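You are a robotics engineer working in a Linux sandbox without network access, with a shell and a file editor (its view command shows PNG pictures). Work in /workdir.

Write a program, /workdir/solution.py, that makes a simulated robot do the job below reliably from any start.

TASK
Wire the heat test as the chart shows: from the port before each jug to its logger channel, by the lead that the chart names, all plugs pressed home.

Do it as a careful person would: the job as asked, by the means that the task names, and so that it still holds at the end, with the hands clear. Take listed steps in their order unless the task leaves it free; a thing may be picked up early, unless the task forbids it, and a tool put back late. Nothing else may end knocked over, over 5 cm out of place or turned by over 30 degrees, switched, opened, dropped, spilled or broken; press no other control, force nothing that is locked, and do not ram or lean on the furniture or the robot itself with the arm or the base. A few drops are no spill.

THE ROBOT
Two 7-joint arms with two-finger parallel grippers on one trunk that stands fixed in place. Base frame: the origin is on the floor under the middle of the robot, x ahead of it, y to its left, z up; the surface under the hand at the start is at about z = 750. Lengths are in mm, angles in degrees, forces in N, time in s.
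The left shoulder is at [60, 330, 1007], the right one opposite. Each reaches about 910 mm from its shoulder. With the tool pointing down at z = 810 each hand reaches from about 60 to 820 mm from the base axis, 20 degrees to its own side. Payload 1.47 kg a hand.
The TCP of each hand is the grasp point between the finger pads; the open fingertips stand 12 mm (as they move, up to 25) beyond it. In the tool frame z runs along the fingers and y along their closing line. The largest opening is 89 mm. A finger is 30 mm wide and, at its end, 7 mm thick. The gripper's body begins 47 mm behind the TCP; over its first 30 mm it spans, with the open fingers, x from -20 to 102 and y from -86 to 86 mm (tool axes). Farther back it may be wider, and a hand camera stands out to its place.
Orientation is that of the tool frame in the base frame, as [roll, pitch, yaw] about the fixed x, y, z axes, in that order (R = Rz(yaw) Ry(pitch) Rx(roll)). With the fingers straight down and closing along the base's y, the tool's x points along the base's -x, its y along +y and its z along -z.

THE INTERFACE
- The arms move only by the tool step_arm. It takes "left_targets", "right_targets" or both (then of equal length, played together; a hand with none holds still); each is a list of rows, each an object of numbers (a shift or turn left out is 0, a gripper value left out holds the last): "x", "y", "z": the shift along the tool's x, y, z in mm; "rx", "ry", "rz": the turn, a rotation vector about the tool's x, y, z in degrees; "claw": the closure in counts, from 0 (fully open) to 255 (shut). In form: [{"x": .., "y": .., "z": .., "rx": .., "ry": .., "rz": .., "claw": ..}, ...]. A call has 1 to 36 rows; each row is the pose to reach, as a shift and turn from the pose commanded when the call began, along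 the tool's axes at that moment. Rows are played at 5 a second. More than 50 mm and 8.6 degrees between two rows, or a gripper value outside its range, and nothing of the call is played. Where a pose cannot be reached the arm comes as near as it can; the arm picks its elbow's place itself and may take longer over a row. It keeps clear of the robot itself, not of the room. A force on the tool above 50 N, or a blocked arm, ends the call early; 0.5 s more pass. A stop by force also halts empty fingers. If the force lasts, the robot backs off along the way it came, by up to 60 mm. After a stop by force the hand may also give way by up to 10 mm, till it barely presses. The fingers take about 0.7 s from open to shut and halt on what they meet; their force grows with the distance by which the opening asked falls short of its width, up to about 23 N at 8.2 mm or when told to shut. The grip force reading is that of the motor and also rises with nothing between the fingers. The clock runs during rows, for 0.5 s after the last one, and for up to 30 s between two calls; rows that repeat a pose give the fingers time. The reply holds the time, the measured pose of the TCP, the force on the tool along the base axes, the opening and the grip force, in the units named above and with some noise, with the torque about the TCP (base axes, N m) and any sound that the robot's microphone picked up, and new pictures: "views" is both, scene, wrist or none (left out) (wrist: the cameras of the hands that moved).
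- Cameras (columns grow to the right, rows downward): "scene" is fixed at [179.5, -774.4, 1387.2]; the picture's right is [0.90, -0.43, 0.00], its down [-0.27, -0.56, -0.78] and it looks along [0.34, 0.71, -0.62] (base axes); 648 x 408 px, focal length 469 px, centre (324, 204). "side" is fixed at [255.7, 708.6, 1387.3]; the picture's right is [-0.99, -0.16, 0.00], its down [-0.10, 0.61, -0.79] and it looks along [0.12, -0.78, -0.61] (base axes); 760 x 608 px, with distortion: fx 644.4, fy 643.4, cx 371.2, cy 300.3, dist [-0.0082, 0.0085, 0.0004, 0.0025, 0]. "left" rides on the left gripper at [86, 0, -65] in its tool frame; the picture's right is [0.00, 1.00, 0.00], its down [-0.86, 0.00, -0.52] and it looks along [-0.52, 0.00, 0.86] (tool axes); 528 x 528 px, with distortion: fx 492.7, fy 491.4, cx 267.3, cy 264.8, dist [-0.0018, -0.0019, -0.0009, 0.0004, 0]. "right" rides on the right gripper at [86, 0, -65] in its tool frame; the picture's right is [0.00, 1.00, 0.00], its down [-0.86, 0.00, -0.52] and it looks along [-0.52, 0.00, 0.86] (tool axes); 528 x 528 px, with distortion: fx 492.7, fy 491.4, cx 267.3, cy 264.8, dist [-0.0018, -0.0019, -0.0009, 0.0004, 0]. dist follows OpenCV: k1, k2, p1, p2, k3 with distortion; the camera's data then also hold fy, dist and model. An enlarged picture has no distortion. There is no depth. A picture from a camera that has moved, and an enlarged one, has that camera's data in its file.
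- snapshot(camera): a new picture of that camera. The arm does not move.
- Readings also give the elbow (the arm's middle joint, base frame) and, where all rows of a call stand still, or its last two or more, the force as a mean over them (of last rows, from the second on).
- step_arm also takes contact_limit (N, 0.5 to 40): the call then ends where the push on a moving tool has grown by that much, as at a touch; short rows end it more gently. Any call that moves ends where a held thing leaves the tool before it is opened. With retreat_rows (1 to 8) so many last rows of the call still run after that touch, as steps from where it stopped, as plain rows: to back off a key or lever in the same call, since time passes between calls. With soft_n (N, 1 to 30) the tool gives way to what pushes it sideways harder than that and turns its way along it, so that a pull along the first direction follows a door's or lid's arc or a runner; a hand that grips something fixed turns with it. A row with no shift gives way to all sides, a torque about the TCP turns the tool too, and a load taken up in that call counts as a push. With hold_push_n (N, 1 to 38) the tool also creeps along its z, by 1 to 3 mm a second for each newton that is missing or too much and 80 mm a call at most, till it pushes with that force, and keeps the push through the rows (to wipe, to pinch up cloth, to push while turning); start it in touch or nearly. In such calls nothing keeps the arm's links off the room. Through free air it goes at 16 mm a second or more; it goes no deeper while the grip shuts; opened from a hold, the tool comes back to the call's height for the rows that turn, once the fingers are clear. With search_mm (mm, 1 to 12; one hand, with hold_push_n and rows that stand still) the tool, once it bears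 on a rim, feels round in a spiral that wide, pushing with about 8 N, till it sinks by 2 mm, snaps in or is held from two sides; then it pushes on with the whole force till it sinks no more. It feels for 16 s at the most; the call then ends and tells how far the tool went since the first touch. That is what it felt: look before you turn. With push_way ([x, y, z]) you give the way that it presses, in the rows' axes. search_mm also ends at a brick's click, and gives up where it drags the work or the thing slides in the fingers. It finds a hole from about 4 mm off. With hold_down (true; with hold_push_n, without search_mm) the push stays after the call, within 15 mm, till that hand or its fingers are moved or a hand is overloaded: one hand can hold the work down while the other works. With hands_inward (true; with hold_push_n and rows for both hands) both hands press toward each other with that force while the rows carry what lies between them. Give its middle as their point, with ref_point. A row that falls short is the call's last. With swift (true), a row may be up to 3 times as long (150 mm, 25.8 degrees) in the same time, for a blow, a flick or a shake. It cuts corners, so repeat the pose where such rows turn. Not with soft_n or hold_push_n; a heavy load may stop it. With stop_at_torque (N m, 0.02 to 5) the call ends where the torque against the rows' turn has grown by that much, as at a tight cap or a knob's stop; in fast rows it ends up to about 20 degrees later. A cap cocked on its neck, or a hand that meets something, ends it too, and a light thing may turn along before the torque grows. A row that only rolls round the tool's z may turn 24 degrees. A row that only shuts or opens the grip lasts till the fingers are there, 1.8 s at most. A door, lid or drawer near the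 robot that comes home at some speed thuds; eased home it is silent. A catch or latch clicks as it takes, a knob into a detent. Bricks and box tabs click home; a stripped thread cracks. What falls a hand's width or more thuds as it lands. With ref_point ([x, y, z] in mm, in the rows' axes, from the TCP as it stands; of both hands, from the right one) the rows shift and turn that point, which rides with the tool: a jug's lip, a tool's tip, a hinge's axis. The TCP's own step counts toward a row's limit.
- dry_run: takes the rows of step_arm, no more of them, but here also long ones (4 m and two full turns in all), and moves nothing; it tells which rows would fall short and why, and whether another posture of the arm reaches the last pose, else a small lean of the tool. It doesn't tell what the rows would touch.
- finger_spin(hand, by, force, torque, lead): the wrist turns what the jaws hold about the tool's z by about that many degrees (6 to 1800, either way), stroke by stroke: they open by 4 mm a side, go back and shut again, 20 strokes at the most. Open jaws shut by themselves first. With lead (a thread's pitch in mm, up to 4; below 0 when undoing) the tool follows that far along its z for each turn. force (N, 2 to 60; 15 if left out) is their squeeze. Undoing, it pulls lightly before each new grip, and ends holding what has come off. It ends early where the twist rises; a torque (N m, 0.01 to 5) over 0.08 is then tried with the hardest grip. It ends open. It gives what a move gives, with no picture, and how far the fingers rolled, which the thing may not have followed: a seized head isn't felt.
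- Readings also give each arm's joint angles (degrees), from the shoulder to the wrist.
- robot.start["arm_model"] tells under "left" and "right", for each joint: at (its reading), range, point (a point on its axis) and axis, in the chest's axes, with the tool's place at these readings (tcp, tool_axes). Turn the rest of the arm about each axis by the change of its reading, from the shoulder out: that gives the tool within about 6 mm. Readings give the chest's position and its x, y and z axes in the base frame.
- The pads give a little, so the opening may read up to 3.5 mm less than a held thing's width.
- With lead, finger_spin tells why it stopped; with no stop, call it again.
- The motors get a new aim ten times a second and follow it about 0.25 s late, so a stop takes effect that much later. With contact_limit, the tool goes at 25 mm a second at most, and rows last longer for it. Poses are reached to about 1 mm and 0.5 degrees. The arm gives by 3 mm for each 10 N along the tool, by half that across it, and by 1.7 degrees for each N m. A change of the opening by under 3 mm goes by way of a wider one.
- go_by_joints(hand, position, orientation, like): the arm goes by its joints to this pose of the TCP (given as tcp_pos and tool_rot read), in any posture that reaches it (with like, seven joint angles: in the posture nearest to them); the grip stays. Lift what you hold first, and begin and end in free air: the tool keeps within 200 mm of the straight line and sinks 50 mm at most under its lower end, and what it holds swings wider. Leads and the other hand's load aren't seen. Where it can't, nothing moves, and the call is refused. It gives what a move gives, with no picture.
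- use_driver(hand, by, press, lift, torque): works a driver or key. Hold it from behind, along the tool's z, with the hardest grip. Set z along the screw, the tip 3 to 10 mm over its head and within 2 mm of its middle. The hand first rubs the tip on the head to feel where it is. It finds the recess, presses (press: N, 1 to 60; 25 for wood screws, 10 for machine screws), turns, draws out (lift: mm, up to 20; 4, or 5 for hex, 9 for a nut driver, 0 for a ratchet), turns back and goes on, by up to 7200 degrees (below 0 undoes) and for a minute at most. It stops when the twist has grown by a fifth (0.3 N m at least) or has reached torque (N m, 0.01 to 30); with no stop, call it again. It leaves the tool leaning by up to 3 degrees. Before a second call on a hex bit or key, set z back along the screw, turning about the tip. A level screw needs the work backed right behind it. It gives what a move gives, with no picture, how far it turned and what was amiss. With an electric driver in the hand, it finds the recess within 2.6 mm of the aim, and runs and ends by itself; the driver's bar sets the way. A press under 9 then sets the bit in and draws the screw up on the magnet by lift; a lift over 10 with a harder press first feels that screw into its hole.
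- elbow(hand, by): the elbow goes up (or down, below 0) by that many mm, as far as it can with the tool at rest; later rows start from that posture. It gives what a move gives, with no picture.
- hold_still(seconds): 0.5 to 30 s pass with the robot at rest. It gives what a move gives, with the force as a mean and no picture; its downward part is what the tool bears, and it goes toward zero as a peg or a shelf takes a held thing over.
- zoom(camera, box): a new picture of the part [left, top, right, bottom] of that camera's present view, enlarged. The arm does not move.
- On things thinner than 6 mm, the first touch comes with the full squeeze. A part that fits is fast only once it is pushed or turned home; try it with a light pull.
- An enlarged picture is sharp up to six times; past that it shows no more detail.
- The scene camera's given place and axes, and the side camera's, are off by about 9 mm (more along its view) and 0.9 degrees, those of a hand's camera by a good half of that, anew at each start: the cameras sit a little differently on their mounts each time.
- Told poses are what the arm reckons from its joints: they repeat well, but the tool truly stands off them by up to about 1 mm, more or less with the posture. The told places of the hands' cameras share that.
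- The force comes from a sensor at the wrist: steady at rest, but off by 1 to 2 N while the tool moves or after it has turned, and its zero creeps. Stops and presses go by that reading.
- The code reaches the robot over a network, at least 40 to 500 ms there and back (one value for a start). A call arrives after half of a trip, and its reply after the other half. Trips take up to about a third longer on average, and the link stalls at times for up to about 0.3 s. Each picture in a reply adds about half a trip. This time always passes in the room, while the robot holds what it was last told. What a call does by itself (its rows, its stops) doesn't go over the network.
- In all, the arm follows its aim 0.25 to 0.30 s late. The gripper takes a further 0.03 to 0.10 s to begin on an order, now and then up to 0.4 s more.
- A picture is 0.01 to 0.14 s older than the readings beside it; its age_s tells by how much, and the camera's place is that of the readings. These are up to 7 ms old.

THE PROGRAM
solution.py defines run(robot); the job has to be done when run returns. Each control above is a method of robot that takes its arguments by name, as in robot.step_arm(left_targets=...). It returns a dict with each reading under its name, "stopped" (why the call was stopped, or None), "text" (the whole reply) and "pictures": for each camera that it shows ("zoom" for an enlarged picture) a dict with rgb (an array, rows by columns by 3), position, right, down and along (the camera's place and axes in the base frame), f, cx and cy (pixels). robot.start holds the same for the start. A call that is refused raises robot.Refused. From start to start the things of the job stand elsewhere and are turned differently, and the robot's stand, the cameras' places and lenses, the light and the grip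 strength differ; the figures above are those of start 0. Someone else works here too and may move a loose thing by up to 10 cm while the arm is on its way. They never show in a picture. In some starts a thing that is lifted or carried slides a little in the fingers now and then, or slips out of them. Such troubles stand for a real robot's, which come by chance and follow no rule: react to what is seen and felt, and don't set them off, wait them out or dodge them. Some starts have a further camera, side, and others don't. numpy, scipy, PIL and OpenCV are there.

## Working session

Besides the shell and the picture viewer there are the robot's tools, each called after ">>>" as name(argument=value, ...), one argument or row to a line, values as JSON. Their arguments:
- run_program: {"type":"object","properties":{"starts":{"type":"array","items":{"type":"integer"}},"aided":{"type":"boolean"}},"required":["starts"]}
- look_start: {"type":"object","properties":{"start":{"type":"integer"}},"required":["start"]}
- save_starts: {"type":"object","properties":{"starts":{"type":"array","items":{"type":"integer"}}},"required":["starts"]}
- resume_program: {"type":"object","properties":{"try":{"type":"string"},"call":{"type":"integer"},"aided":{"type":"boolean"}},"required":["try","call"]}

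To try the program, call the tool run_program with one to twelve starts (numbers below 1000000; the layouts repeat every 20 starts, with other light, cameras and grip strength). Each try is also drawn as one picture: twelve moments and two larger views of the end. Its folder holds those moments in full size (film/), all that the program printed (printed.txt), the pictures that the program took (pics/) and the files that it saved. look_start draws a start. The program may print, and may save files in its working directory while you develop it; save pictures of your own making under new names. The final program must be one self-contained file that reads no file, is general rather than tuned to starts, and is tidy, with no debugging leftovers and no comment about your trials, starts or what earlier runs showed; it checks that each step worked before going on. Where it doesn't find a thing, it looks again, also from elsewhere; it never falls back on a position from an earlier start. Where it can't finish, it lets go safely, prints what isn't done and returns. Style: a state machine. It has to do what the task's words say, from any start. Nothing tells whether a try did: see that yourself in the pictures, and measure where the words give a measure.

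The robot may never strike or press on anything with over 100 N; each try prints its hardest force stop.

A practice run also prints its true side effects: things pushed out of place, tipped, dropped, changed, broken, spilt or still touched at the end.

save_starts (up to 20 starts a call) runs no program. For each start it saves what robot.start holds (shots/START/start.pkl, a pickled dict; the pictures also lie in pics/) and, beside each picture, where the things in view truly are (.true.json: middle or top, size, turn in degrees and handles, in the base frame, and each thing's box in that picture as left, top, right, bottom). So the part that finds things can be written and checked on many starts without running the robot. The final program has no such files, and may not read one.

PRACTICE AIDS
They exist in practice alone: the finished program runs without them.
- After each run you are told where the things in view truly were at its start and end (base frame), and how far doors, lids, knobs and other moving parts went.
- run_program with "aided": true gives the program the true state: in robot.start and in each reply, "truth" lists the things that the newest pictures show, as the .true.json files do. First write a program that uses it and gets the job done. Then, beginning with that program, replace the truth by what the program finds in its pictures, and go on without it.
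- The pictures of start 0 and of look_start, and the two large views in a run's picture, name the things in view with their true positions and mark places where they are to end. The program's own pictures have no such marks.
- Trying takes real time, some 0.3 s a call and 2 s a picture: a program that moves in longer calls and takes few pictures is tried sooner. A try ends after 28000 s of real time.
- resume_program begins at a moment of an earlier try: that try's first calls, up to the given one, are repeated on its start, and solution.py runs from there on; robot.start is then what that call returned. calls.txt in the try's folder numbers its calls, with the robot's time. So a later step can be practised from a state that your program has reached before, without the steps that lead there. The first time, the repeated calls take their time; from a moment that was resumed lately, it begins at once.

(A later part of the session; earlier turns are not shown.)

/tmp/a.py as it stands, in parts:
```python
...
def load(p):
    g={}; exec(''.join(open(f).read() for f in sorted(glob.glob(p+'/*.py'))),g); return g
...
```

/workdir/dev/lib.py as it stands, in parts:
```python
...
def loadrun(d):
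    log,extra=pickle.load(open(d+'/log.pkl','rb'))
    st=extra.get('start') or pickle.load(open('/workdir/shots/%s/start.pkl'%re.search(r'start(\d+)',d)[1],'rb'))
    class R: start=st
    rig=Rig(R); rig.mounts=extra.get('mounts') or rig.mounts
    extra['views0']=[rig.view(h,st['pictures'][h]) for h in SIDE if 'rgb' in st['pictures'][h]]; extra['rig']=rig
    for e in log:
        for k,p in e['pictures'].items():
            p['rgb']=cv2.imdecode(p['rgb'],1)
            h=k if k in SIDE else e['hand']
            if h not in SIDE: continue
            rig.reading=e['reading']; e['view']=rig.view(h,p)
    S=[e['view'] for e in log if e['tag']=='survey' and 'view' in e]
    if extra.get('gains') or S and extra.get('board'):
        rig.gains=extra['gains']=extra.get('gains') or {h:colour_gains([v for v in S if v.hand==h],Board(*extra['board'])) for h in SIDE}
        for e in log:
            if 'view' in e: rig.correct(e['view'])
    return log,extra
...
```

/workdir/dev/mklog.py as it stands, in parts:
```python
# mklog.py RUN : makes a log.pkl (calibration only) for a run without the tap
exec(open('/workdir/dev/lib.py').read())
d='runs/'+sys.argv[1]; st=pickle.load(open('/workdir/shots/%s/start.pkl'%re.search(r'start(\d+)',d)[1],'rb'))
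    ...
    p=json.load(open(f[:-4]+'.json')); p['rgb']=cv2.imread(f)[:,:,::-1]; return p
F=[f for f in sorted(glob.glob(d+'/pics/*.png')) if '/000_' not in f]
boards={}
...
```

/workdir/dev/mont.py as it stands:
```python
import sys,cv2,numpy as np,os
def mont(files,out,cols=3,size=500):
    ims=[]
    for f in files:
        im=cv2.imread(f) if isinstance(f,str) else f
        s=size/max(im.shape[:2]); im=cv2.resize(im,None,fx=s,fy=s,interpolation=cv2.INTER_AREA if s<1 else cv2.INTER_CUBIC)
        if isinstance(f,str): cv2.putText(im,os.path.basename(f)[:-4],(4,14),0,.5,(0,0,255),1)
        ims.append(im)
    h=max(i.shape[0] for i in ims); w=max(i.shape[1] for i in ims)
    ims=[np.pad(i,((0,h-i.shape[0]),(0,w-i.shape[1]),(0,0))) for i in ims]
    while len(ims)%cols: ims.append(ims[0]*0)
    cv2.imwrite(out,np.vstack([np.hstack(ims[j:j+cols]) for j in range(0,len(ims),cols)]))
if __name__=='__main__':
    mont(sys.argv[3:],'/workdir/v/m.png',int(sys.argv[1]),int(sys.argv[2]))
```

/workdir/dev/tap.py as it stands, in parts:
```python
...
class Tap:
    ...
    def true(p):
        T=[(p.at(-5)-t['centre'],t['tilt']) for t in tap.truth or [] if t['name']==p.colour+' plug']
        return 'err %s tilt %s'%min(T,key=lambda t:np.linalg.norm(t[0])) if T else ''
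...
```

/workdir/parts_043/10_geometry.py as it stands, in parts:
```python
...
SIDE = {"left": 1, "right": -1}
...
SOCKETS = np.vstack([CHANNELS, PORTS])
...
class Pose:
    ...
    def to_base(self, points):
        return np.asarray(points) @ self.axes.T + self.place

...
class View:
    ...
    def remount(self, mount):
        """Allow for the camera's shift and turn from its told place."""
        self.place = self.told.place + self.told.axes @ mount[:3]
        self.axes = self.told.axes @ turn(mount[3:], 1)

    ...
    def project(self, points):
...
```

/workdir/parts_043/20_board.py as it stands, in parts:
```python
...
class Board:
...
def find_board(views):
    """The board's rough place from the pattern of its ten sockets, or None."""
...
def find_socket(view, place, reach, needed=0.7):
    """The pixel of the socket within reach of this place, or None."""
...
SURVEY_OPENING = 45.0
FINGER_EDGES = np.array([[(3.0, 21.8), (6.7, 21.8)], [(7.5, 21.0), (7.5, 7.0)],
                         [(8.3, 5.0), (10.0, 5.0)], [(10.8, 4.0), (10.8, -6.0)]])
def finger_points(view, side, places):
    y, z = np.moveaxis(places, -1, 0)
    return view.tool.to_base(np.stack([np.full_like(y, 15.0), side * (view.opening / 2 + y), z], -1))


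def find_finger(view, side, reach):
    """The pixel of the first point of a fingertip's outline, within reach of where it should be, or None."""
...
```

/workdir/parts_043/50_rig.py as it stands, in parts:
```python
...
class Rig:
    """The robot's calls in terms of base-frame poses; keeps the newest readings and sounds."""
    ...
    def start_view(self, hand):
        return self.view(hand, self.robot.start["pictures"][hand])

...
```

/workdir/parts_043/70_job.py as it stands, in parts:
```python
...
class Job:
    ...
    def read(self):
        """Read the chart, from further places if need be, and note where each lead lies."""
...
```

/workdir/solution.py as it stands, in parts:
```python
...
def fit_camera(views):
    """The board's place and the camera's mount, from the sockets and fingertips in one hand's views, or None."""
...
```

```bash
cd /workdir && cat > dev/cal4.py <<'EOF'
exec(open('/workdir/dev/lib.py').read())
def survey_views(run):
    d='runs/'+run; n=re.search(r'start(\d+)',d)[1]
    def pic(f):
        p=json.load(open(f[:-4]+'.json')); p['rgb']=cv2.imread(f)[:,:,::-1]; return p
    if os.path.exists('/workdir/shots/%s/start.pkl'%n): st=pickle.load(open('/workdir/shots/%s/start.pkl'%n,'rb'))
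    else: st=pickle.load(open(d+'/log.pkl','rb'))[1]['start']
    class R: start=st
    rig=Rig(R)
    F=[f for f in sorted(glob.glob(d+'/pics/*.png')) if '/000_' not in f]
    out={}
    for h,G in (('left',F[1:5]),('right',F[6:10])):
        V=[rig.start_view(h)]+[rig.view(h,pic(f)) for f in G]
        for v in V[1:]: v.opening=44.85
        out[h]=V
    return out
def fit_dbg(views,tag):
    def unpack(p):
        for view in views: view.remount(p[4:])
        return Board(p[:3], p[3]), p[4:]
    def misses(p):
        places = unpack(p)[0].to_base(SOCKETS)
        sightings = [(view, places[k], uv) for view, k, uv in sockets] + fingers
        return np.reshape([(view.project(place) - uv) / view.focal * np.linalg.norm(place - view.place)
                           for view, place, uv in sightings], (-1, 2))
    board = find_board(views)
    start = fit = np.r_[board.origin, board.yaw, np.zeros(6)]
    print('rough',start)
    spread = np.array([50, 50, 1, 10, 4, 4, 6, 0.5, 0.5, 0.5])
    for reach in (14, 14, 6, 3):
        places = unpack(fit)[0].to_base(SOCKETS)
        sockets = [(view, k, uv) for view in views for k, place in enumerate(places)
                   if (uv := find_socket(view, place, reach)) is not None]
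        fingers = [(view, finger_points(view, side, FINGER_EDGES[0, 0]), uv) for view in views for side in (1, -1)
                   if abs(view.opening - SURVEY_OPENING) < 3 and (uv := find_finger(view, side, reach)) is not None]
        fit = least_squares(lambda p: np.r_[misses(p).ravel(), 0.6 * (p - start) / spread],
                            fit, loss="soft_l1", f_scale=0.7).x
        m=np.linalg.norm(misses(fit),axis=1)
        print(reach,fit,'\n   s',[(views.index(v),k) for v,k,_ in sockets],'\n    ',m[:len(sockets)],'\n   f',m[len(sockets):],np.array([uv for _,_,uv in fingers]).tolist().__repr__()[:0],np.array([uv for _,_,uv in fingers]).ravel())
    ims=[]
    for v in views:
        im=v.raw[:,:,::-1].astype(np.uint8).copy()
        for w,k,uv in sockets:
            if w is v: cv2.circle(im,tuple(np.int32(uv)),9,(0,255,0),1)
        for w,k,uv in fingers:
            if w is v: cv2.circle(im,tuple(np.int32(uv)),3,(0,0,255),1)
        ims.append(im)
    cv2.imwrite('v/cal_%s.png'%tag,np.vstack([np.hstack(ims[:3]),np.hstack(ims[3:]+[ims[0]*0])]))
if __name__=='__main__':
    V=survey_views(sys.argv[1])
    for h in SIDE: fit_dbg(V[h],h)
EOF
python3 dev/cal4.py 043_start145
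```

```text
rough [475. -26. 750.   1.   0.   0.   0.   0.   0.   0.]
14 [469.5 -20.6 754.8   0.5   1.6  -1.9   0.6  -0.4  -0.1  -0.1] 
   s [(0, 0), (0, 1), (0, 6), (0, 7), (1, 0), (1, 1), (1, 2), (1, 3), (1, 4), (1, 5), (1, 7), (2, 0), (2, 1), (2, 2), (2, 7), (3, 0), (3, 1), (3, 2), (3, 7), (4, 6)] 
     [0.5 0.5 1.8 0.6 0.1 0.4 0.7 1.1 1.5 1.9 0.5 1.5 1.8 2.  0.4 0.4 0.5 0.7 0.8 2.9] 
   f [0.7 0.4 0.2 0.4 0.2 0.4 0.2 0.4]  [376.8 340.8 153.1 341.6 378.9 340.9 153.1 341.6 378.9 340.9 153.1 341.6 378.9 340.9 151.  341.6]
14 [469.6 -20.6 754.6   0.5   1.6  -1.6   0.9  -0.3  -0.1  -0.1] 
   s [(0, 0), (0, 1), (0, 6), (0, 7), (1, 0), (1, 1), (1, 2), (1, 3), (1, 4), (1, 5), (1, 7), (2, 0), (2, 1), (2, 2), (2, 7), (3, 0), (3, 1), (3, 2), (3, 7), (4, 6)] 
     [0.5 0.6 1.8 0.6 0.2 0.5 0.8 1.1 1.4 1.9 0.5 1.5 1.8 2.  0.4 0.4 0.6 0.8 0.8 2.7] 
   f [0.3 0.4 0.3 0.4 0.3 0.4 0.3 0.4]  [379.1 340.  151.9 341.6 379.1 340.  151.9 341.6 379.1 340.  151.9 341.6 379.1 340.  151.9 341.6]
6 [469.6 -20.6 754.8   0.6   1.6  -1.7   0.7  -0.3  -0.1  -0.2] 
   s [(0, 0), (0, 1), (0, 6), (0, 7), (1, 0), (1, 1), (1, 2), (1, 3), (1, 4), (1, 5), (1, 7), (2, 0), (2, 1), (2, 2), (2, 7), (3, 0), (3, 1), (3, 2), (3, 7), (4, 6)] 
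     [0.5 0.5 1.8 0.6 0.2 0.4 0.7 1.1 1.5 1.9 0.5 1.5 1.8 2.  0.4 0.4 0.5 0.8 0.8 2.8] 
   f [0.4 0.3 0.4 0.3 0.2 0.3 0.2 0.3]  [377.9 340.4 152.4 340.9 377.9 340.4 152.4 340.9 378.7 340.4 152.4 340.9 378.7 340.4 151.5 340.9]
3 [469.6 -20.6 754.8   0.5   1.7  -1.7   0.7  -0.3  -0.1  -0.1] 
   s [(0, 0), (0, 1), (0, 6), (0, 7), (1, 0), (1, 1), (1, 2), (1, 3), (1, 4), (1, 5), (1, 7), (2, 0), (2, 1), (2, 2), (2, 7), (3, 0), (3, 1), (3, 2), (3, 7), (4, 6)] 
     [0.5 0.5 1.8 0.6 0.1 0.4 0.7 1.1 1.5 1.7 0.5 1.5 1.8 2.  0.4 0.4 0.5 0.8 0.8 2.6] 
   f [0.2 0.3 0.3 0.3 0.3 0.3 0.2 0.3]  [378.3 340.6 151.9 341.1 378.3 340.3 152.3 341.1 378.3 340.3 152.3 341.1 378.3 340.6 151.4 341.1]
rough [468. -18. 750.   0.   0.   0.   0.   0.   0.   0.]
14 [465.8 -19.5 750.3  -0.    1.5   1.3   5.1   0.4   0.1   0.3] 
   s [(0, 8), (0, 9), (1, 0), (1, 1), (1, 2), (1, 3), (1, 4), (1, 5), (1, 7), (1, 8), (2, 0), (2, 2), (2, 3), (2, 4), (2, 5), (2, 8), (3, 0), (3, 1), (3, 2), (3, 3), (3, 4), (3, 5), (3, 7), (3, 8), (4, 9)] 
     [0.4 0.3 0.2 0.2 0.2 0.2 0.2 0.2 0.2 0.3 0.5 0.3 0.2 0.2 0.2 0.1 0.4 0.3 0.1 0.3 0.3 0.2 0.6 0.5 0.2] 
   f [1.  0.4 0.9 0.4 0.9 0.9 0.5]  [378.  342.4 138.3 341.9 377.6 341.1 138.3 341.9 377.2 339.8 136.7 340.6 137.9 343.3]
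14 [465.7 -19.4 750.5  -0.    1.6   1.5   4.8   0.4   0.1   0.3] 
   s [(0, 8), (0, 9), (1, 0), (1, 1), (1, 2), (1, 3), (1, 4), (1, 5), (1, 7), (1, 8), (2, 0), (2, 2), (2, 3), (2, 4), (2, 5), (2, 8), (3, 0), (3, 1), (3, 2), (3, 3), (3, 4), (3, 5), (3, 7), (3, 8), (4, 9)] 
     [0.3 0.3 0.2 0.2 0.2 0.2 0.2 0.1 0.2 0.2 0.4 0.3 0.2 0.2 0.2 0.1 0.4 0.3 0.1 0.3 0.3 0.2 0.6 0.5 0.2] 
   f [0.6 0.4 0.6 0.4 0.6 0.5 0.4]  [375.2 340.2 138.4 341.1 375.2 340.2 138.4 341.1 375.2 340.2 138.9 339.7 138.4 341.1]
6 [465.7 -19.4 750.5  -0.    1.5   1.5   4.8   0.4   0.1   0.3] 
   s [(0, 8), (0, 9), (1, 0), (1, 1), (1, 2), (1, 3), (1, 4), (1, 5), (1, 7), (1, 8), (2, 0), (2, 2), (2, 3), (2, 4), (2, 5), (2, 8), (3, 0), (3, 1), (3, 2), (3, 3), (3, 4), (3, 5), (3, 7), (3, 8), (4, 9)] 
     [0.3 0.3 0.2 0.2 0.2 0.2 0.2 0.1 0.2 0.2 0.4 0.3 0.2 0.2 0.2 0.2 0.4 0.3 0.1 0.3 0.3 0.2 0.6 0.5 0.2] 
   f [0.3 0.3 0.5 0.3 0.7 0.5 0.3]  [374.5 340.5 139.3 340.7 375.4 340.5 139.3 340.7 376.3 340.5 138.6 340.2 139.3 340.7]
3 [465.7 -19.4 750.5  -0.    1.4   1.5   4.8   0.4   0.1   0.3] 
   s [(0, 8), (0, 9), (1, 0), (1, 1), (1, 2), (1, 3), (1, 4), (1, 5), (1, 7), (1, 8), (2, 0), (2, 2), (2, 3), (2, 4), (2, 5), (2, 8), (3, 0), (3, 1), (3, 2), (3, 3), (3, 4), (3, 5), (3, 7), (3, 8), (4, 9)] 
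     [0.3 0.4 0.2 0.2 0.2 0.2 0.2 0.1 0.2 0.2 0.4 0.3 0.2 0.2 0.2 0.2 0.4 0.3 0.1 0.3 0.3 0.2 0.6 0.5 0.2] 
   f [0.4 0.3 0.5 0.3 0.7 0.4 0.3]  [374.8 340.5 139.1 341.1 375.3 340.5 139.3 340.5 376.2 340.5 139.  340.2 139.3 340.5]
```

```bash
cd /workdir && cat > /tmp/c5.py <<'EOF'
__name__='x'
exec(open('/workdir/dev/cal4.py').read())
V=survey_views('043_start145')['left']
import io,contextlib
for i in range(5):
    W=V[:i]+V[i+1:]
    for v in W: v.remount(np.zeros(6))
    s=io.StringIO()
    with contextlib.redirect_stdout(s): fit_dbg(W,'t')
    print('without',i); print('\n'.join(s.getvalue().split('\n')[-5:-2]))
for v in V: print(v.tool.place, Rotation.from_matrix(v.tool.axes).as_euler('xyz',degrees=True))
EOF
python3 /tmp/c5.py; cat runs/043_start145/pics/0{12,15,19,23}_left.json
```

```text
{"position": [226.0, 156.2, 979.7], "right": [0.4975, 0.8674, -0.0021], "down": [0.461, -0.2623, 0.8477], "along": [0.7348, -0.4228, -0.5304], "f": 492.7, "cx": 267.3, "cy": 264.8, "fy": 491.4, "dist": [-0.0018, -0.0019, -0.0009, 0.0004, 0], "model": "radial", "age_s": 0.036}{"position": [371.7, 117.8, 1077.1], "right": [0.6424, 0.7663, -0.0002], "down": [0.6957, -0.583, 0.4196], "along": [0.3215, -0.2697, -0.9077], "f": 492.7, "cx": 267.3, "cy": 264.8, "fy": 491.4, "dist": [-0.0018, -0.0019, -0.0009, 0.0004, 0], "model": "radial", "age_s": 0.021}{"position": [456.4, 215.5, 1104.0], "right": [0.9957, 0.0921, -0.0066], "down": [0.0864, -0.9038, 0.4192], "along": [0.0326, -0.418, -0.9078], "f": 492.7, "cx": 267.3, "cy": 264.8, "fy": 491.4, "dist": [-0.0018, -0.0019, -0.0009, 0.0004, 0], "model": "radial", "age_s": 0.032}{"position": [308.8, 257.0, 1149.5], "right": [1.0, 0.0086, -0.0026], "down": [0.0086, -1.0, -0.001], "along": [-0.0026, 0.001, -1.0], "f": 492.7, "cx": 267.3, "cy":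 264.8, "fy": 491.4, "dist": [-0.0018, -0.0019, -0.0009, 0.0004, 0], "model": "radial", "age_s": 0.027}Traceback (most recent call last):
  File "/tmp/c5.py", line 9, in <module>
    with contextlib.redirect_stdout(s): fit_dbg(W,'t')
                                        ~~~~~~~^^^^^^^
  File "<string>", line 48, in fit_dbg
    return _nx.concatenate(arrs, 0, dtype=dtype, casting=casting)
           ~~~~~~~~~~~~~~~^^^^^^^^^^^^^^^^^^^^^^^^^^^^^^^^^^^^^^^
ValueError: all the input array dimensions except for the concatenation axis must match exactly, but along dimension 1, the array at index 0 has size 1584 and the array at index 1 has size 1056
```

View /workdir/v/cal_left.png

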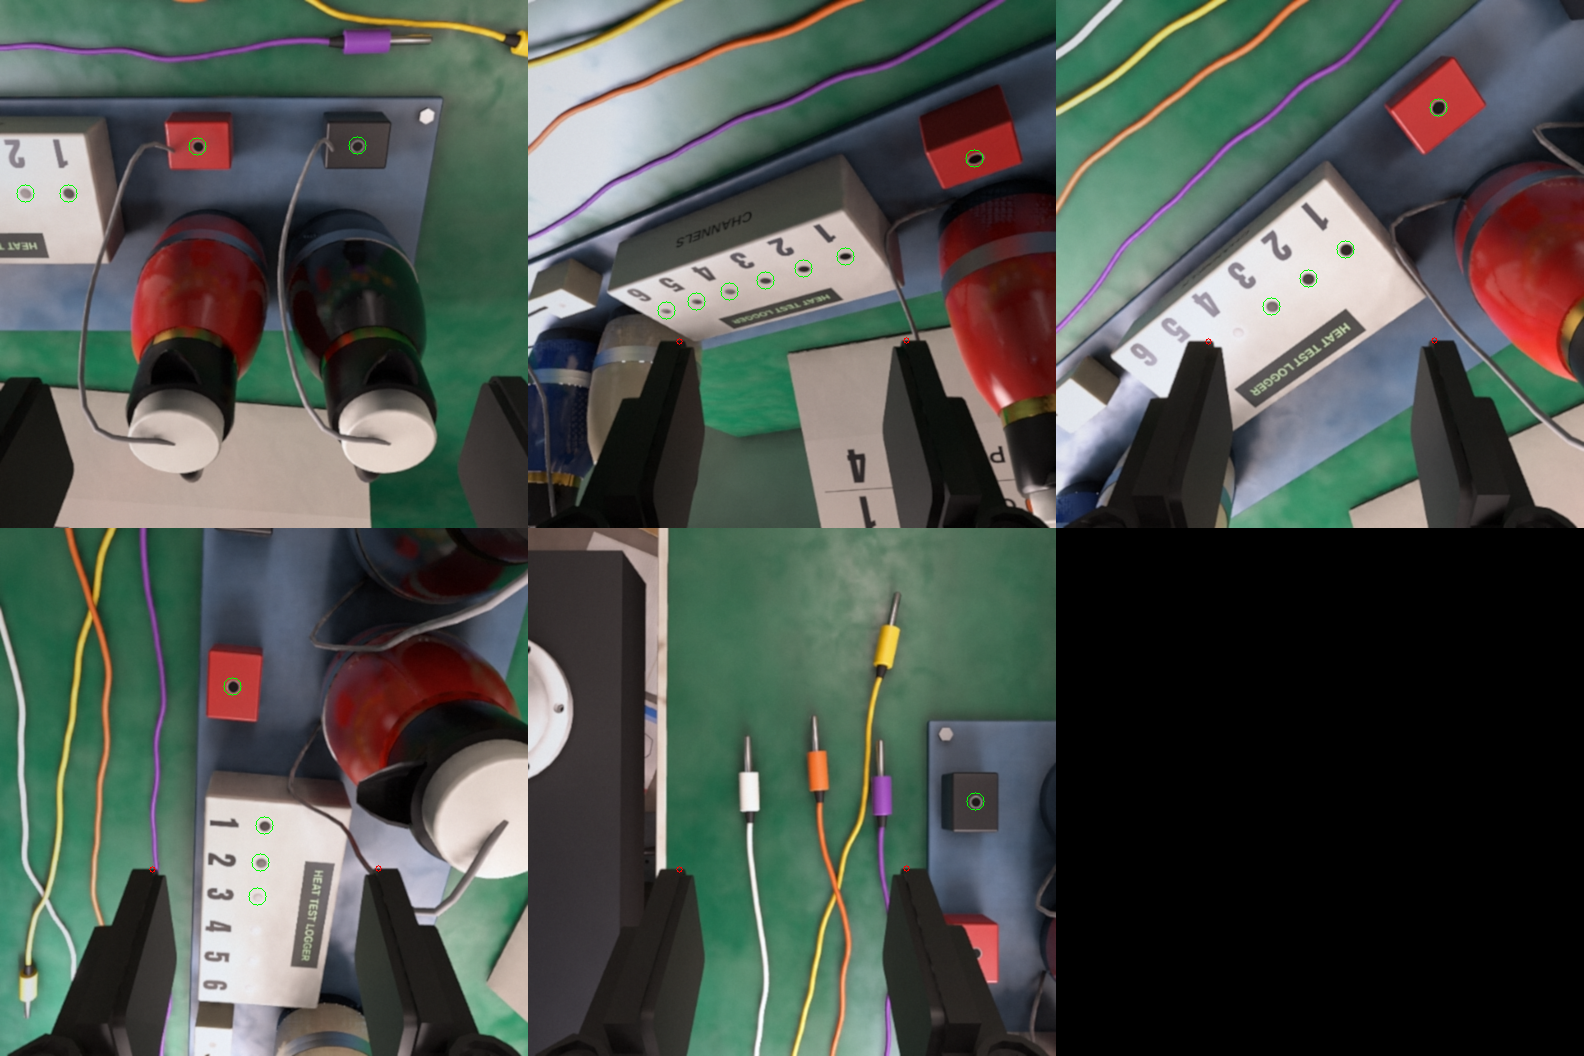

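```bash
cd /workdir && sed -i "s/^    cv2.imwrite('v\/cal_/    if len(ims)==5: cv2.imwrite('v\/cal_/" dev/cal4.py && python3 /tmp/c5.py
```

```text
without 0
3 [469.4 -19.  753.1   0.    1.6  -0.9   0.4   0.2   0.1   0.3] 
   s [(0, 0), (0, 1), (0, 2), (0, 3), (0, 4), (0, 5), (0, 7), (1, 0), (1, 1), (1, 2), (1, 7), (2, 0), (2, 1), (2, 2), (2, 7), (3, 6)] 
     [0.5 0.6 0.7 0.7 0.8 0.9 0.5 1.6 1.7 2.  1.  0.4 0.6 0.8 0.7 3. ] 
without 1
3 [469.4 -21.3 750.6   0.3   1.5  -1.    2.   -0.1  -0.1   0. ] 
   s [(0, 0), (0, 1), (0, 6), (0, 7), (1, 0), (1, 1), (1, 2), (1, 7), (2, 0), (2, 1), (2, 2), (2, 7), (3, 6)] 
     [0.3 0.5 0.6 0.3 1.6 1.6 1.6 1.4 0.2 0.2 0.5 0.3 1.6] 
without 2
3 [469.8 -21.  754.4   0.7   1.7  -1.5   1.   -0.2  -0.1  -0.3] 
   s [(0, 0), (0, 1), (0, 6), (0, 7), (1, 0), (1, 1), (1, 2), (1, 3), (1, 4), (1, 5), (1, 7), (2, 0), (2, 1), (2, 2), (2, 7), (3, 6)] 
     [0.5 0.6 1.5 0.3 0.3 0.3 0.6 1.  1.3 1.7 0.6 0.9 1.  1.3 0.6 1.8] 
without 3
3 [468.7 -21.  754.5   0.6   1.8  -1.    1.4  -0.   -0.2  -0.1] 
   s [(0, 0), (0, 1), (0, 6), (0, 7), (1, 0), (1, 1), (1, 2), (1, 3), (1, 4), (1, 5), (1, 7), (2, 0), (2, 1), (2, 2), (2, 7), (3, 6)] 
     [0.5 0.6 2.1 0.8 0.1 0.1 0.3 0.5 0.8 1.1 0.4 1.9 2.2 2.5 0.7 1.2] 
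without 4
3 [469.6 -20.3 755.1   0.6   1.5  -1.9   0.3  -0.4  -0.   -0.1] 
   s [(0, 0), (0, 1), (0, 6), (0, 7), (1, 0), (1, 1), (1, 2), (1, 3), (1, 4), (1, 5), (1, 7), (2, 0), (2, 1), (2, 2), (2, 7), (3, 0), (3, 1), (3, 2), (3, 7)] 
     [0.7 0.8 1.7 0.5 0.1 0.4 0.7 1.  1.4 1.7 0.5 1.4 1.7 1.9 0.5 0.3 0.3 0.4 1.2] 
[ 420.4  192.9 1060.2] [-179.6   -0.1 -180. ]
[318.4 104.6 960.8] [-180.    26.9  150. ]
[ 432.4   68.5 1003.4] [-180.    -6.3  139.9]
[ 464.3  137.7 1030.2] [-179.6   -6.3   95.1]
[ 310.1  217.  1049.7] [-179.7  -31.1   90.2]
```

```bash
cd /workdir && ls shots/145/pics; python3 - <<'EOF'
import json
t=json.load(open('/workdir/shots/145/pics/000_scene.true.json'))
for x in (t if isinstance(t,list) else t.get('things',t)): print(x)
EOF
ls runs | sed 's/_start.*//' | uniq -c | tr '\n' ' '
```

```text
000_left.json
000_left.png
000_left.true.json
000_right.json
000_right.png
000_right.true.json
000_scene.json
000_scene.png
000_scene.true.json
000_side.json
000_side.png
000_side.true.json
{'name': 'yellow lead', 'centre': [322.0, 109.0, 753.0], 'corners': [[264.0, -136.0, 757.0], [264.0, -136.0, 757.0], [374.0, 355.0, 757.0], [374.0, 355.0, 757.0]], 'top_z': 757.0, 'box': [244, 173, 343, 317]}
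{'name': 'yellow plug', 'centre': [381.0, 387.0, 757.0], 'size': [15.0, 15.0, 70.0], 'yaw': -11.0, 'tilt': 90, 'foot_top_z': [749.0, 766.0], 'box': [234, 159, 246, 174]}
{'name': 'yellow plug', 'centre': [259.0, -169.0, 757.0], 'size': [15.0, 15.0, 70.0], 'yaw': 172.0, 'tilt': 90, 'foot_top_z': [749.0, 766.0], 'box': [342, 316, 366, 344]}
{'name': 'white lead', 'centre': [285.0, -11.0, 753.0], 'corners': [[272.0, 240.0, 757.0], [293.0, -260.0, 757.0], [293.0, -260.0, 757.0], [272.0, 240.0, 757.0]], 'top_z': 757.0, 'box': [238, 215, 401, 351]}
{'name': 'white plug', 'centre': [271.0, 272.0, 757.0], 'size': [15.0, 15.0, 70.0], 'yaw': 3.0, 'tilt': 90, 'foot_top_z': [749.0, 766.0], 'box': [221, 200, 239, 216]}
{'name': 'white plug', 'centre': [291.0, -293.0, 757.0], 'size': [15.0, 15.0, 70.0], 'yaw': 175.0, 'tilt': 90, 'foot_top_z': [749.0, 766.0], 'box': [400, 350, 430, 381]}
{'name': 'orange lead', 'centre': [336.0, 7.0, 753.0], 'corners': [[327.0, 256.0, 757.0], [331.0, -245.0, 757.0], [331.0, -245.0, 757.0], [327.0, 256.0, 757.0]], 'top_z': 757.0, 'box': [252, 200, 407, 334]}
{'name': 'orange plug', 'centre': [324.0, 289.0, 757.0], 'size': [15.0, 15.0, 70.0], 'yaw': 5.0, 'tilt': 90, 'foot_top_z': [749.0, 766.0], 'box': [235, 187, 254, 202]}
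{'name': 'orange plug', 'centre': [331.0, -278.0, 757.0], 'size': [15.0, 15.0, 70.0], 'yaw': 180.0, 'tilt': 90, 'foot_top_z': [749.0, 766.0], 'box': [407, 332, 438, 359]}
{'name': 'purple lead', 'centre': [384.0, -15.0, 753.0], 'corners': [[376.0, 237.0, 757.0], [387.0, -267.0, 757.0], [387.0, -267.0, 757.0], [376.0, 237.0, 757.0]], 'top_z': 757.0, 'box': [272, 195, 435, 323]}
{'name': 'purple plug', 'centre': [375.0, 270.0, 757.0], 'size': [15.0, 15.0, 70.0], 'yaw': 2.0, 'tilt': 90, 'foot_top_z': [749.0, 766.0], 'box': [256, 182, 274, 196]}
{'name': 'purple plug', 'centre': [388.0, -300.0, 757.0], 'size': [15.0, 15.0, 70.0], 'yaw': -179.0, 'tilt': 90, 'foot_top_z': [749.0, 766.0], 'box': [434, 322, 466, 348]}
      1 002       1 003       1 004       3 005       1 006       1 007       4 008       4 009       4 010       6 011       1 012       1 013       1 014       1 015       8 016       3 017       4 018       3 019      12 020       3 021      10 023       1 024       6 025       6 026      10 027       1 028       1 029       1 030      12 031       1 032       1 033       1 034       1 035       1 036       1 037       1 038       1 039       1 040      12 041       5 042      10 043 
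```

>>> save_starts(
  starts=[140,141,142,143,144,146,147,148,149],
)

```text
shots/140: start.pkl, pics/000_scene.true.json, pics/000_right.true.json, pics/000_left.true.json, pics/000_side.true.json
shots/141: start.pkl, pics/000_scene.true.json, pics/000_right.true.json, pics/000_left.true.json, pics/000_side.true.json
shots/142: start.pkl, pics/000_scene.true.json, pics/000_right.true.json, pics/000_left.true.json, pics/000_side.true.json
shots/143: start.pkl, pics/000_scene.true.json, pics/000_right.true.json, pics/000_left.true.json, pics/000_side.true.json
shots/144: start.pkl, pics/000_scene.true.json, pics/000_right.true.json, pics/000_left.true.json, pics/000_side.true.json
shots/146: start.pkl, pics/000_scene.true.json, pics/000_right.true.json, pics/000_left.true.json, pics/000_side.true.json
shots/147: start.pkl, pics/000_scene.true.json, pics/000_right.true.json, pics/000_left.true.json, pics/000_side.true.json
shots/148: start.pkl, pics/000_scene.true.json, pics/000_right.true.json, pics/000_left.true.json, pics/000_side.true.json
shots/149: start.pkl, pics/000_scene.true.json, pics/000_right.true.json, pics/000_left.true.json, pics/000_side.true.json
```

```bash
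cd /workdir && md5sum solution.py && cat > /tmp/c6.py <<'EOF'
__name__='x'
exec(open('/workdir/dev/cal4.py').read())
# collect final sightings for every survey, to refit quickly
out={}
for run in sorted(os.listdir('runs')):
    if run[:3] not in ('031','041','042','043'): continue
    try: VV=survey_views(run)
    except Exception as e: print(run,'skip',e); continue
    for h,views in VV.items():
        fit=fit_camera(views)
        if not fit: print(run,h,'nofit'); continue
        b,m=fit
        places=b.to_base(SOCKETS)
        sockets=[(i,k,uv) for i,view in enumerate(views) for k,place in enumerate(places) if (uv:=find_socket(view,place,3)) is not None]
        fingers=[(i,finger_points(view,side,FINGER_EDGES[0,0]),uv) for i,view in enumerate(views) for side in (1,-1) if abs(view.opening-SURVEY_OPENING)<3 and (uv:=find_finger(view,side,3)) is not None]
        r=[np.linalg.norm((views[i].project(places[k])-uv)/views[i].focal*np.linalg.norm(places[k]-views[i].place)) for i,k,uv in sockets]
        print(run,h[0],b.origin,'%.2f'%b.yaw,m,len(sockets),'med %.2f max %.1f'%(np.median(r),max(r)),flush=True)
        out[run,h]=dict(views=[{k:(v if k not in('tool','told') else (v.place,v.axes)) for k,v in w.__dict__.items() if k not in('rgb','raw')} for w in views],sockets=sockets,fingers=fingers,fit=np.r_[b.origin,b.yaw,m])
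pickle.dump(out,open('dev/sight.pkl','wb'))
EOF
time python3 /tmp/c6.py
```

```text
< truncated: earlier output is in /tmp/bash_jobs.1000/a7462e4ff990/stdout >
8062e2fc690  solution.py
031_start111 l [618.2 -18.6 750.7] -0.28 [ 0.4 -0.6  4.1  0.1  0.1  0.3] 26 med 0.32 max 1.7
031_start111 r [615.8 -20.3 751.6] -0.26 [ 1.5  1.9 -0.7  0.6  0.5  0.4] 29 med 0.28 max 0.9
031_start113 l [566.6  30.3 750.3] 0.15 [ 3.2  2.3  7.6  0.2 -0.2  0.7] 24 med 0.21 max 0.7
031_start113 r [568.2  30.6 750.1] -0.04 [-1.1 -3.8 -5.7 -0.  -0.1  0.1] 22 med 0.15 max 0.4
031_start65 l [465.5 -20.9 749.7] 0.17 [ 3.9 -3.5  8.   0.3 -0.3 -0.2] 29 med 0.35 max 0.6
031_start65 r [466.5 -17.8 750.3] -0.02 [-6.4  0.6 -3.6 -0.1  0.4  0.6] 23 med 0.28 max 0.9
031_start67 l [466.   80.  750.1] -0.04 [ 0.5  4.8  5.5  0.4 -0.   0.1] 24 med 0.18 max 0.4
031_start67 r [468.3  80.5 749.9] -0.04 [-2.2 -1.4 10.6  0.3  0.7 -0.2] 25 med 0.34 max 0.6
031_start68 l [466.2 -20.7 751.5] 0.21 [ 0.3  0.9  8.3 -0.2 -0.1 -0.1] 24 med 0.23 max 0.8
031_start68 r [468.6 -19.4 749.9] 0.10 [-3.2 -1.7 -0.1 -0.8 -0.1  0.4] 27 med 0.26 max 0.6
031_start71 l [617.6 -19.7 749.7] -0.01 [-0.5 -1.3  5.3  0.8  0.1 -0.1] 28 med 0.11 max 0.3
031_start71 r [615.1 -19.8 750. ] 0.02 [-0.1  5.9 -5.4  0.1 -0.3 -0.2] 23 med 0.23 max 1.4
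031_start73 l [566.9  29.3 749.1] -0.22 [ 4.7  3.4 -7.8  0.2 -0.5  0.6] 22 med 0.22 max 0.7
031_start73 r [564.7  31.  750.4] 0.08 [ 2.6  3.5  5.2  0.2  0.4 -0.3] 29 med 0.34 max 1.2
031_start77 l [ 466.5 -119.9  749.9] -0.03 [ 5.2 -0.9  3.2 -0.1  0.4  0. ] 28 med 0.23 max 0.5
031_start77 r [ 468.7 -119.5  750.4] 0.16 [ 4.5 -1.9  5.2  0.2  0.   0.2] 17 med 0.24 max 0.7
031_start85 l [467.7 -20.8 750.2] 0.04 [-0.3  0.4  8.  -0.   0.4 -0.1] 22 med 0.17 max 0.7
031_start85 r [465.1 -20.  750.3] -0.03 [-1.  -0.6 -4.8  0.3 -0.2  0.4] 32 med 0.14 max 0.5
031_start88 l [466.6 -19.4 750.2] 0.20 [-6.9  0.2 11.1 -0.3  0.3  0.2] 29 med 0.42 max 1.1
031_start88 r [468.5 -19.5 750.2] 0.22 [-0.1 -2.1  6.6 -0.4  0.  -0.8] 21 med 0.27 max 0.9
031_start91 l [618.7 -18.9 750. ] 0.14 [-4.2  3.1 -0.8  0.1  0.4 -0.1] 24 med 0.16 max 0.8
031_start91 r [617.  -20.8 750.2] 0.21 [ 5.3  3.6 -3.1 -0.4 -0.2  0. ] 26 med 0.41 max 1.1
031_start93 l [567.7  30.3 749.8] 0.18 [-1.4 -2.7 -1.7 -0.1  0.  -0.1] 22 med 0.27 max 0.8
031_start93 r [564.9  29.2 750.4] 0.05 [ 0.8 -0.7 -8.   0.4 -0.4  0.3] 31 med 0.22 max 0.6
041_start115 l [518.4  79.4 749.7] 0.07 [ 0.5 -2.2  7.4  0.   0.   0.3] 30 med 0.22 max 0.5
041_start115 r [516.1  79.9 750.8] -0.06 [ 4.6  1.3 -8.  -0.   0.4  0.2] 28 med 0.30 max 0.8
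041_start116 l [618.6 -19.8 749. ] 0.20 [-3.6 -2.1  1.6 -0.3  0.2 -0.1] 30 med 0.54 max 0.9
041_start116 r [615.4 -21.3 749.7] -0.02 [-0.3 -1.8 -2.7  0.2 -0.1  0. ] 27 med 0.27 max 0.9
041_start117 l [ 466.8 -119.3  750. ] 0.26 [ 0.8  2.6  1.6  0.   0.5 -0.1] 15 med 0.14 max 0.5
041_start117 r [ 468.8 -120.6  750.6] 0.01 [ 2.2  1.2  3.6 -0.5  0.3 -0.4] 28 med 0.29 max 1.0
041_start118 l [565.4 -67.1 748.6] -0.21 [ 2.9 -0.7  8.3  1.   0.7  0.5] 25 med 0.33 max 0.8
041_start118 r [568.9 -69.9 749.7] -0.03 [ 3.3  2.1  5.9 -0.5  0.6  0.2] 26 med 0.32 max 1.4
041_start119 l [568.1 -20.4 750. ] 0.14 [-0.9 -1.8  2.8 -0.3 -0.2 -0.2] 24 med 0.28 max 0.6
041_start119 r [565.4 -19.3 750.8] 0.22 [-3.3  6.   7.3  0.   0.2 -0.3] 31 med 0.42 max 1.0
041_start120 l [465.7 -69.5 749.4] 0.00 [-1.7  0.2  4.9  0.1 -0.2 -0.2] 21 med 0.14 max 0.4
041_start120 r [467.8 -70.5 749.7] 0.13 [ 1.1 -1.4 -1.8  0.   0.5  0.2] 29 med 0.24 max 0.9
041_start121 l [617.2  30.6 749.4] -0.04 [  1.2   1.2 -11.8   0.1  -0.6   0.1] 28 med 0.28 max 1.0
041_start121 r [613.6  30.6 749.4] 0.46 [ 0.4  0.7  4.   0.2  0.3 -0.8] 30 med 0.52 max 1.4
041_start122 l [516.7 -20.  750. ] 0.02 [3.5 8.2 0.6 0.5 0.4 0.4] 26 med 0.12 max 0.7
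041_start122 r [519.2 -18.8 750.1] 0.12 [  1.8 -11.3   7.5  -0.4   0.4   0.6] 27 med 0.18 max 0.4
041_start123 l [ 567.6 -121.5  750.8] 0.08 [-0.6  3.8 -9.8  0.2 -0.3 -0.8] 21 med 0.45 max 1.0
041_start123 r [ 566.2 -119.8  750.1] 0.04 [-1.8 -1.1 -2.9  0.  -0.5  0. ] 25 med 0.25 max 0.4
041_start125 l [466.5 -20.3 750.3] 0.18 [ 2.3 -1.2 -1.1  0.7 -0.6 -0.4] 20 med 0.21 max 1.0
Still running in the background as job /tmp/bash_jobs.1000/a7462e4ff990 (pid 12802).
```

```bash
cd /workdir && tail -38 /tmp/bash_jobs.1000/a7462e4ff990/stdout
```

```text
041_start123 l [ 567.6 -121.5  750.8] 0.08 [-0.6  3.8 -9.8  0.2 -0.3 -0.8] 21 med 0.45 max 1.0
041_start123 r [ 566.2 -119.8  750.1] 0.04 [-1.8 -1.1 -2.9  0.  -0.5  0. ] 25 med 0.25 max 0.4
041_start125 l [466.5 -20.3 750.3] 0.18 [ 2.3 -1.2 -1.1  0.7 -0.6 -0.4] 20 med 0.21 max 1.0
041_start125 r [467.4 -17.6 750.2] 0.21 [-3.9  0.2 -3.1 -0.7  0.1 -0.1] 26 med 0.47 max 1.2
041_start127 l [466.2  80.8 750.3] -0.00 [ 2.9 -2.8  0.   0.2  0.1 -0. ] 21 med 0.42 max 0.8
041_start127 r [467.4  80.3 749.7] 0.13 [ 0.9 -0.2  4.7 -0.2  0.2 -0.9] 22 med 0.19 max 0.5
041_start128 l [465.5 -19.6 748.5] -0.39 [-2.3 -5.8 -2.5  0.   0.1  0.5] 28 med 0.50 max 1.0
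041_start128 r [466.7 -21.2 750.4] -0.06 [-1.  -3.9  0.6 -0.2  0.2  0.1] 19 med 0.26 max 0.9
042_start124 l [566.2 -20.8 750. ] 0.10 [ 5.4 -0.4 -4.3 -0.  -0.1  0.3] 27 med 0.24 max 0.5
042_start124 r [567.6 -18.7 750.1] 0.05 [ 0.6 -1.4  1.  -0.2 -0.2 -0.3] 23 med 0.12 max 0.4
042_start126 l [517.8 -68.7 749.6] -0.09 [-5.  -0.7 -0.3  0.1  0.2  0.1] 29 med 0.20 max 0.7
042_start126 r [518.6 -71.3 750.1] 0.18 [ 0.8 -0.1 -6.1 -0.5 -0.6 -0.2] 25 med 0.24 max 0.9
042_start129 l [467.5  31.  750. ] -0.09 [ 1.2  3.1 -0.5 -0.2 -0.7  0.5] 23 med 0.33 max 0.6
042_start129 r [467.2  28.4 750. ] 0.17 [-2.4  0.7  8.1 -0.3  0.   0.3] 29 med 0.31 max 1.1
042_start130 l [616.8 -69.1 748.1] -0.08 [ 0.7 -0.9 -0.8 -0.2  0.7  0.3] 21 med 0.30 max 0.5
042_start130 r [614.8 -70.7 750.2] -0.09 [ 3.6  2.5 -5.6  0.1  0.2 -0.2] 22 med 0.19 max 0.4
042_start134 l [618.4 -18.  750.5] -0.06 [ 0.1 -1.5  1.6 -0.2  0.6 -0.1] 24 med 0.26 max 1.1
042_start134 r [616.8 -21.5 749.7] 0.05 [-2.4 -3.2  2.9  0.1  0.  -0.2] 30 med 0.26 max 0.8
043_start140 l [467.7 -70.3 749.5] 0.03 [  5.9   2.  -11.2  -0.1  -0.4  -0. ] 24 med 0.12 max 0.4
043_start140 r [465.4 -68.7 750.4] -0.11 [-2.7  3.8  2.7  0.1  0.2 -0.1] 28 med 0.18 max 0.6
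043_start141 l [616.9  30.  749.7] 0.14 [-0.7 -0.9  4.2 -0.3 -0.1 -0.2] 25 med 0.22 max 0.8
043_start141 r [617.4  30.7 749.3] 0.05 [-5.6 -6.  -2.7 -0.3 -0.  -0. ] 29 med 0.13 max 0.5
043_start142 l [516.9 -20.  749.4] -0.07 [ 2.4  5.1 -2.7  0.  -0.  -0.1] 29 med 0.17 max 0.7
043_start142 r [515.4 -20.8 751.3] 0.06 [ 5.2  0.8 10.  -0.1  0.3  0.5] 28 med 0.26 max 1.0
043_start143 l [ 567.9 -119.7  749.5] 0.01 [-1.5  3.6  0.  -0.5 -0.5 -0.2] 24 med 0.20 max 0.8
043_start143 r [ 564.9 -120.2  749.5] 0.06 [ 2.   3.3 -5.6  0.3 -0.3 -0.1] 29 med 0.18 max 0.5
043_start144 l [567.3 -18.8 749.6] -0.06 [ 1.4 -7.1  5.3  0.1  0.5  0.3] 27 med 0.16 max 0.8
043_start144 r [566.1 -21.7 750.4] 0.19 [ 7.6  3.2 -0.8  0.1  0.3 -0. ] 30 med 0.27 max 0.7
043_start145 l [469.6 -20.6 754.8] 0.55 [ 1.7 -1.7  0.7 -0.3 -0.1 -0.1] 20 med 0.75 max 2.6
043_start145 r [465.7 -19.4 750.5] -0.01 [1.4 1.5 4.8 0.4 0.1 0.3] 25 med 0.21 max 0.6
043_start146 l [516.7 -70.7 750. ] 0.03 [ 5.4  1.   1.3 -0.1  0.6 -0.2] 28 med 0.18 max 0.7
043_start146 r [517.2 -68.2 750.1] 0.01 [-5.1 -4.9 11.  -0.   0.1  0. ] 21 med 0.21 max 0.7
043_start147 l [466.8  80.1 750. ] 0.12 [ 1.2  6.2  1.7  0.   0.4 -0. ] 27 med 0.15 max 0.4
043_start147 r [467.5  81.7 749.9] 0.06 [ 2.3 -1.4  1.9 -0.5  0.7 -0.2] 24 med 0.21 max 0.9
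043_start148 l [466.7 -20.7 749.7] 0.03 [ 0.7  3.6  1.  -0.3 -0.2 -0.1] 25 med 0.15 max 0.7
043_start148 r [465.3 -19.5 749. ] 0.24 [-5.   3.7  2.   0.5  0.  -0.2] 28 med 0.70 max 1.4
043_start149 l [467.1  30.7 750.6] 0.17 [-1.9  0.9  5.8  0.5  0.2  0.1] 25 med 0.18 max 0.9
043_start149 r [467.5  31.4 750.3] 0.06 [-5.7 -2.3 -3.2  0.1 -0.2  0.3] 27 med 0.31 max 0.8
```

```bash
cd /workdir && cat parts/*.py dev/tap.py > solution.py && sed -n 300,372p runs/043_start145/calls.txt | tr '\n' ';'
```

```text
300 556.0 s dry_run;301 558.1 s step_arm;302 558.3 s snapshot;303 558.9 s dry_run;304 559.2 s dry_run;305 560.6 s step_arm;306 563.1 s step_arm;307 563.3 s snapshot;308 566.2 s step_arm;309 567.4 s step_arm;310 568.6 s step_arm;311 569.7 s step_arm;312 570.9 s step_arm;313 581.2 s step_arm;314 582.6 s go_by_joints;315 582.8 s dry_run;316 583.9 s step_arm;317 584.1 s snapshot;318 586.0 s dry_run;319 588.1 s step_arm;320 588.3 s snapshot;321 589.0 s dry_run;322 589.2 s dry_run;323 591.3 s step_arm;324 593.7 s step_arm;325 593.9 s snapshot;326 596.9 s step_arm;327 597.8 s step_arm;328 599.2 s step_arm;329 600.5 s step_arm;330 601.6 s step_arm;331 612.0 s step_arm;332 613.4 s go_by_joints;333 613.6 s dry_run;334 615.3 s step_arm;335 615.6 s snapshot;336 617.9 s dry_run;337 620.0 s step_arm;338 620.2 s snapshot;339 620.8 s dry_run;340 621.0 s dry_run;341 622.4 s step_arm;342 624.9 s step_arm;343 625.0 s snapshot;344 628.2 s step_arm;345 629.3 s step_arm;346 630.6 s step_arm;347 631.8 s step_arm;348 634.8 s step_arm;349 635.2 s dry_run;350 647.4 s step_arm;351 649.8 s go_by_joints;352 651.0 s step_arm;353 651.1 s zoom;354 654.5 s go_by_joints;355 654.6 s snapshot;356 656.5 s step_arm;357 659.3 s step_arm;358 660.4 s step_arm;359 667.5 s step_arm;360 669.7 s go_by_joints;361 669.9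 s dry_run;362 671.0 s step_arm;363 671.2 s snapshot;364 672.4 s dry_run;365 673.7 s step_arm;366 673.9 s snapshot;367 675.3 s dry_run;368 677.0 s step_arm;369 677.2 s snapshot;370 678.8 s dry_run;371 682.4 s step_arm;372 682.6 s snapshot;
```

>>> run_program(
  starts=[145],
  aided=true,
)

```text
start 145: the program ran to its end; ended at 1152 s after 615 calls; force stops 0; side effects: none; picture: runs/046_start145/film.png
truly, at the start (base frame, mm): yellow lead middle [322.0, 109.0, 753.0]; yellow plug middle [381.0, 387.0, 757.0], turned -11.0 degrees; yellow plug middle [259.0, -169.0, 757.0], turned 172.0 degrees; white lead middle [285.0, -11.0, 753.0]; white plug middle [271.0, 272.0, 757.0], turned 3.0 degrees; white plug middle [291.0, -293.0, 757.0], turned 175.0 degrees; orange lead middle [336.0, 7.0, 753.0]; orange plug middle [324.0, 289.0, 757.0], turned 5.0 degrees; orange plug middle [331.0, -278.0, 757.0], turned 180.0 degrees; purple lead middle [384.0, -15.0, 753.0]; purple plug middle [375.0, 270.0, 757.0], turned 2.0 degrees; purple plug middle [388.0, -300.0, 757.0], turned -179.0 degrees
truly, at the end (base frame, mm): yellow lead middle [449.0, 101.0, 840.0]; yellow plug middle [439.0, 255.0, 793.0], turned -131.0 degrees; yellow plug middle [467.0, 25.0, 809.0], turned -103.0 degrees; white lead middle [421.0, 7.0, 808.0]; white plug middle [439.0, 145.0, 793.0], turned -28.0 degrees; white plug middle [467.0, -65.0, 809.0], turned -159.0 degrees; orange lead middle [426.0, -33.0, 809.0]; orange plug middle [467.0, 55.0, 809.0], turned -13.0 degrees; orange plug middle [439.0, -185.0, 793.0], turned 149.0 degrees; purple lead middle [507.0, -151.0, 816.0]; purple plug middle [467.0, -35.0, 809.0], turned -42.0 degrees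; purple plug middle [439.0, -295.0, 793.0], turned 177.0 degrees; brass guide bush middle [540.0, 660.0, 763.0], turned -90.0 degrees; grey spacer middle [520.0, 790.0, 772.0], turned -90.0 degrees; brass guide bush middle [600.0, 660.0, 763.0], turned -90.0 degrees; grey spacer middle [595.0, 790.0, 772.0], turned -90.0 degrees
survey calibrate read choose 
purple OK; purple close_in plan aim pinch back_off choose 
purple close_in plan aim pinch lift lay_down choose 
purple close_in plan aim pinch lift carry align enter align enter press release verify withdraw choose 
white OK; white OK; orange OK; orange close_in plan aim pinch lift carry align enter press release verify regrip seize press release verify withdraw choose 
yellow close_in plan aim pinch lift carry align enter press release verify regrip seize press release verify withdraw choose 
yellow close_in plan aim pinch lift carry align enter press release verify regrip seize press release verify regrip seize press release revisit verify withdraw choose revisit verify regrip revisit verify regrip revisit verify regrip revisit verify regrip revisit verify regrip seize press release verify regrip revisit verify regrip revisit verify regrip revisit verify regrip revisit verify regrip seize press release verify withdraw choose inspect finish | t 1151.6 calls 615 pics 84 {'rip': 4, 'snap': 8} -0.8/1.17 -0.1/1.11 0.4/0.72 0.1/0.91 -0.5/1.19 19.0/1.13 -1.0/0.92 18.9/1.24 -0.5/1.20 2.5/0.95 3.1/0.88 -0.5/0.90 1.0/0.88 2.5/0.94 2.6/0.97 3.0/0.94 1.6/0.95 1.6/0.99 2.6/1.02 2.2/1.03 2.1/1.02 2.1/1.02 1.1/0.98
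```

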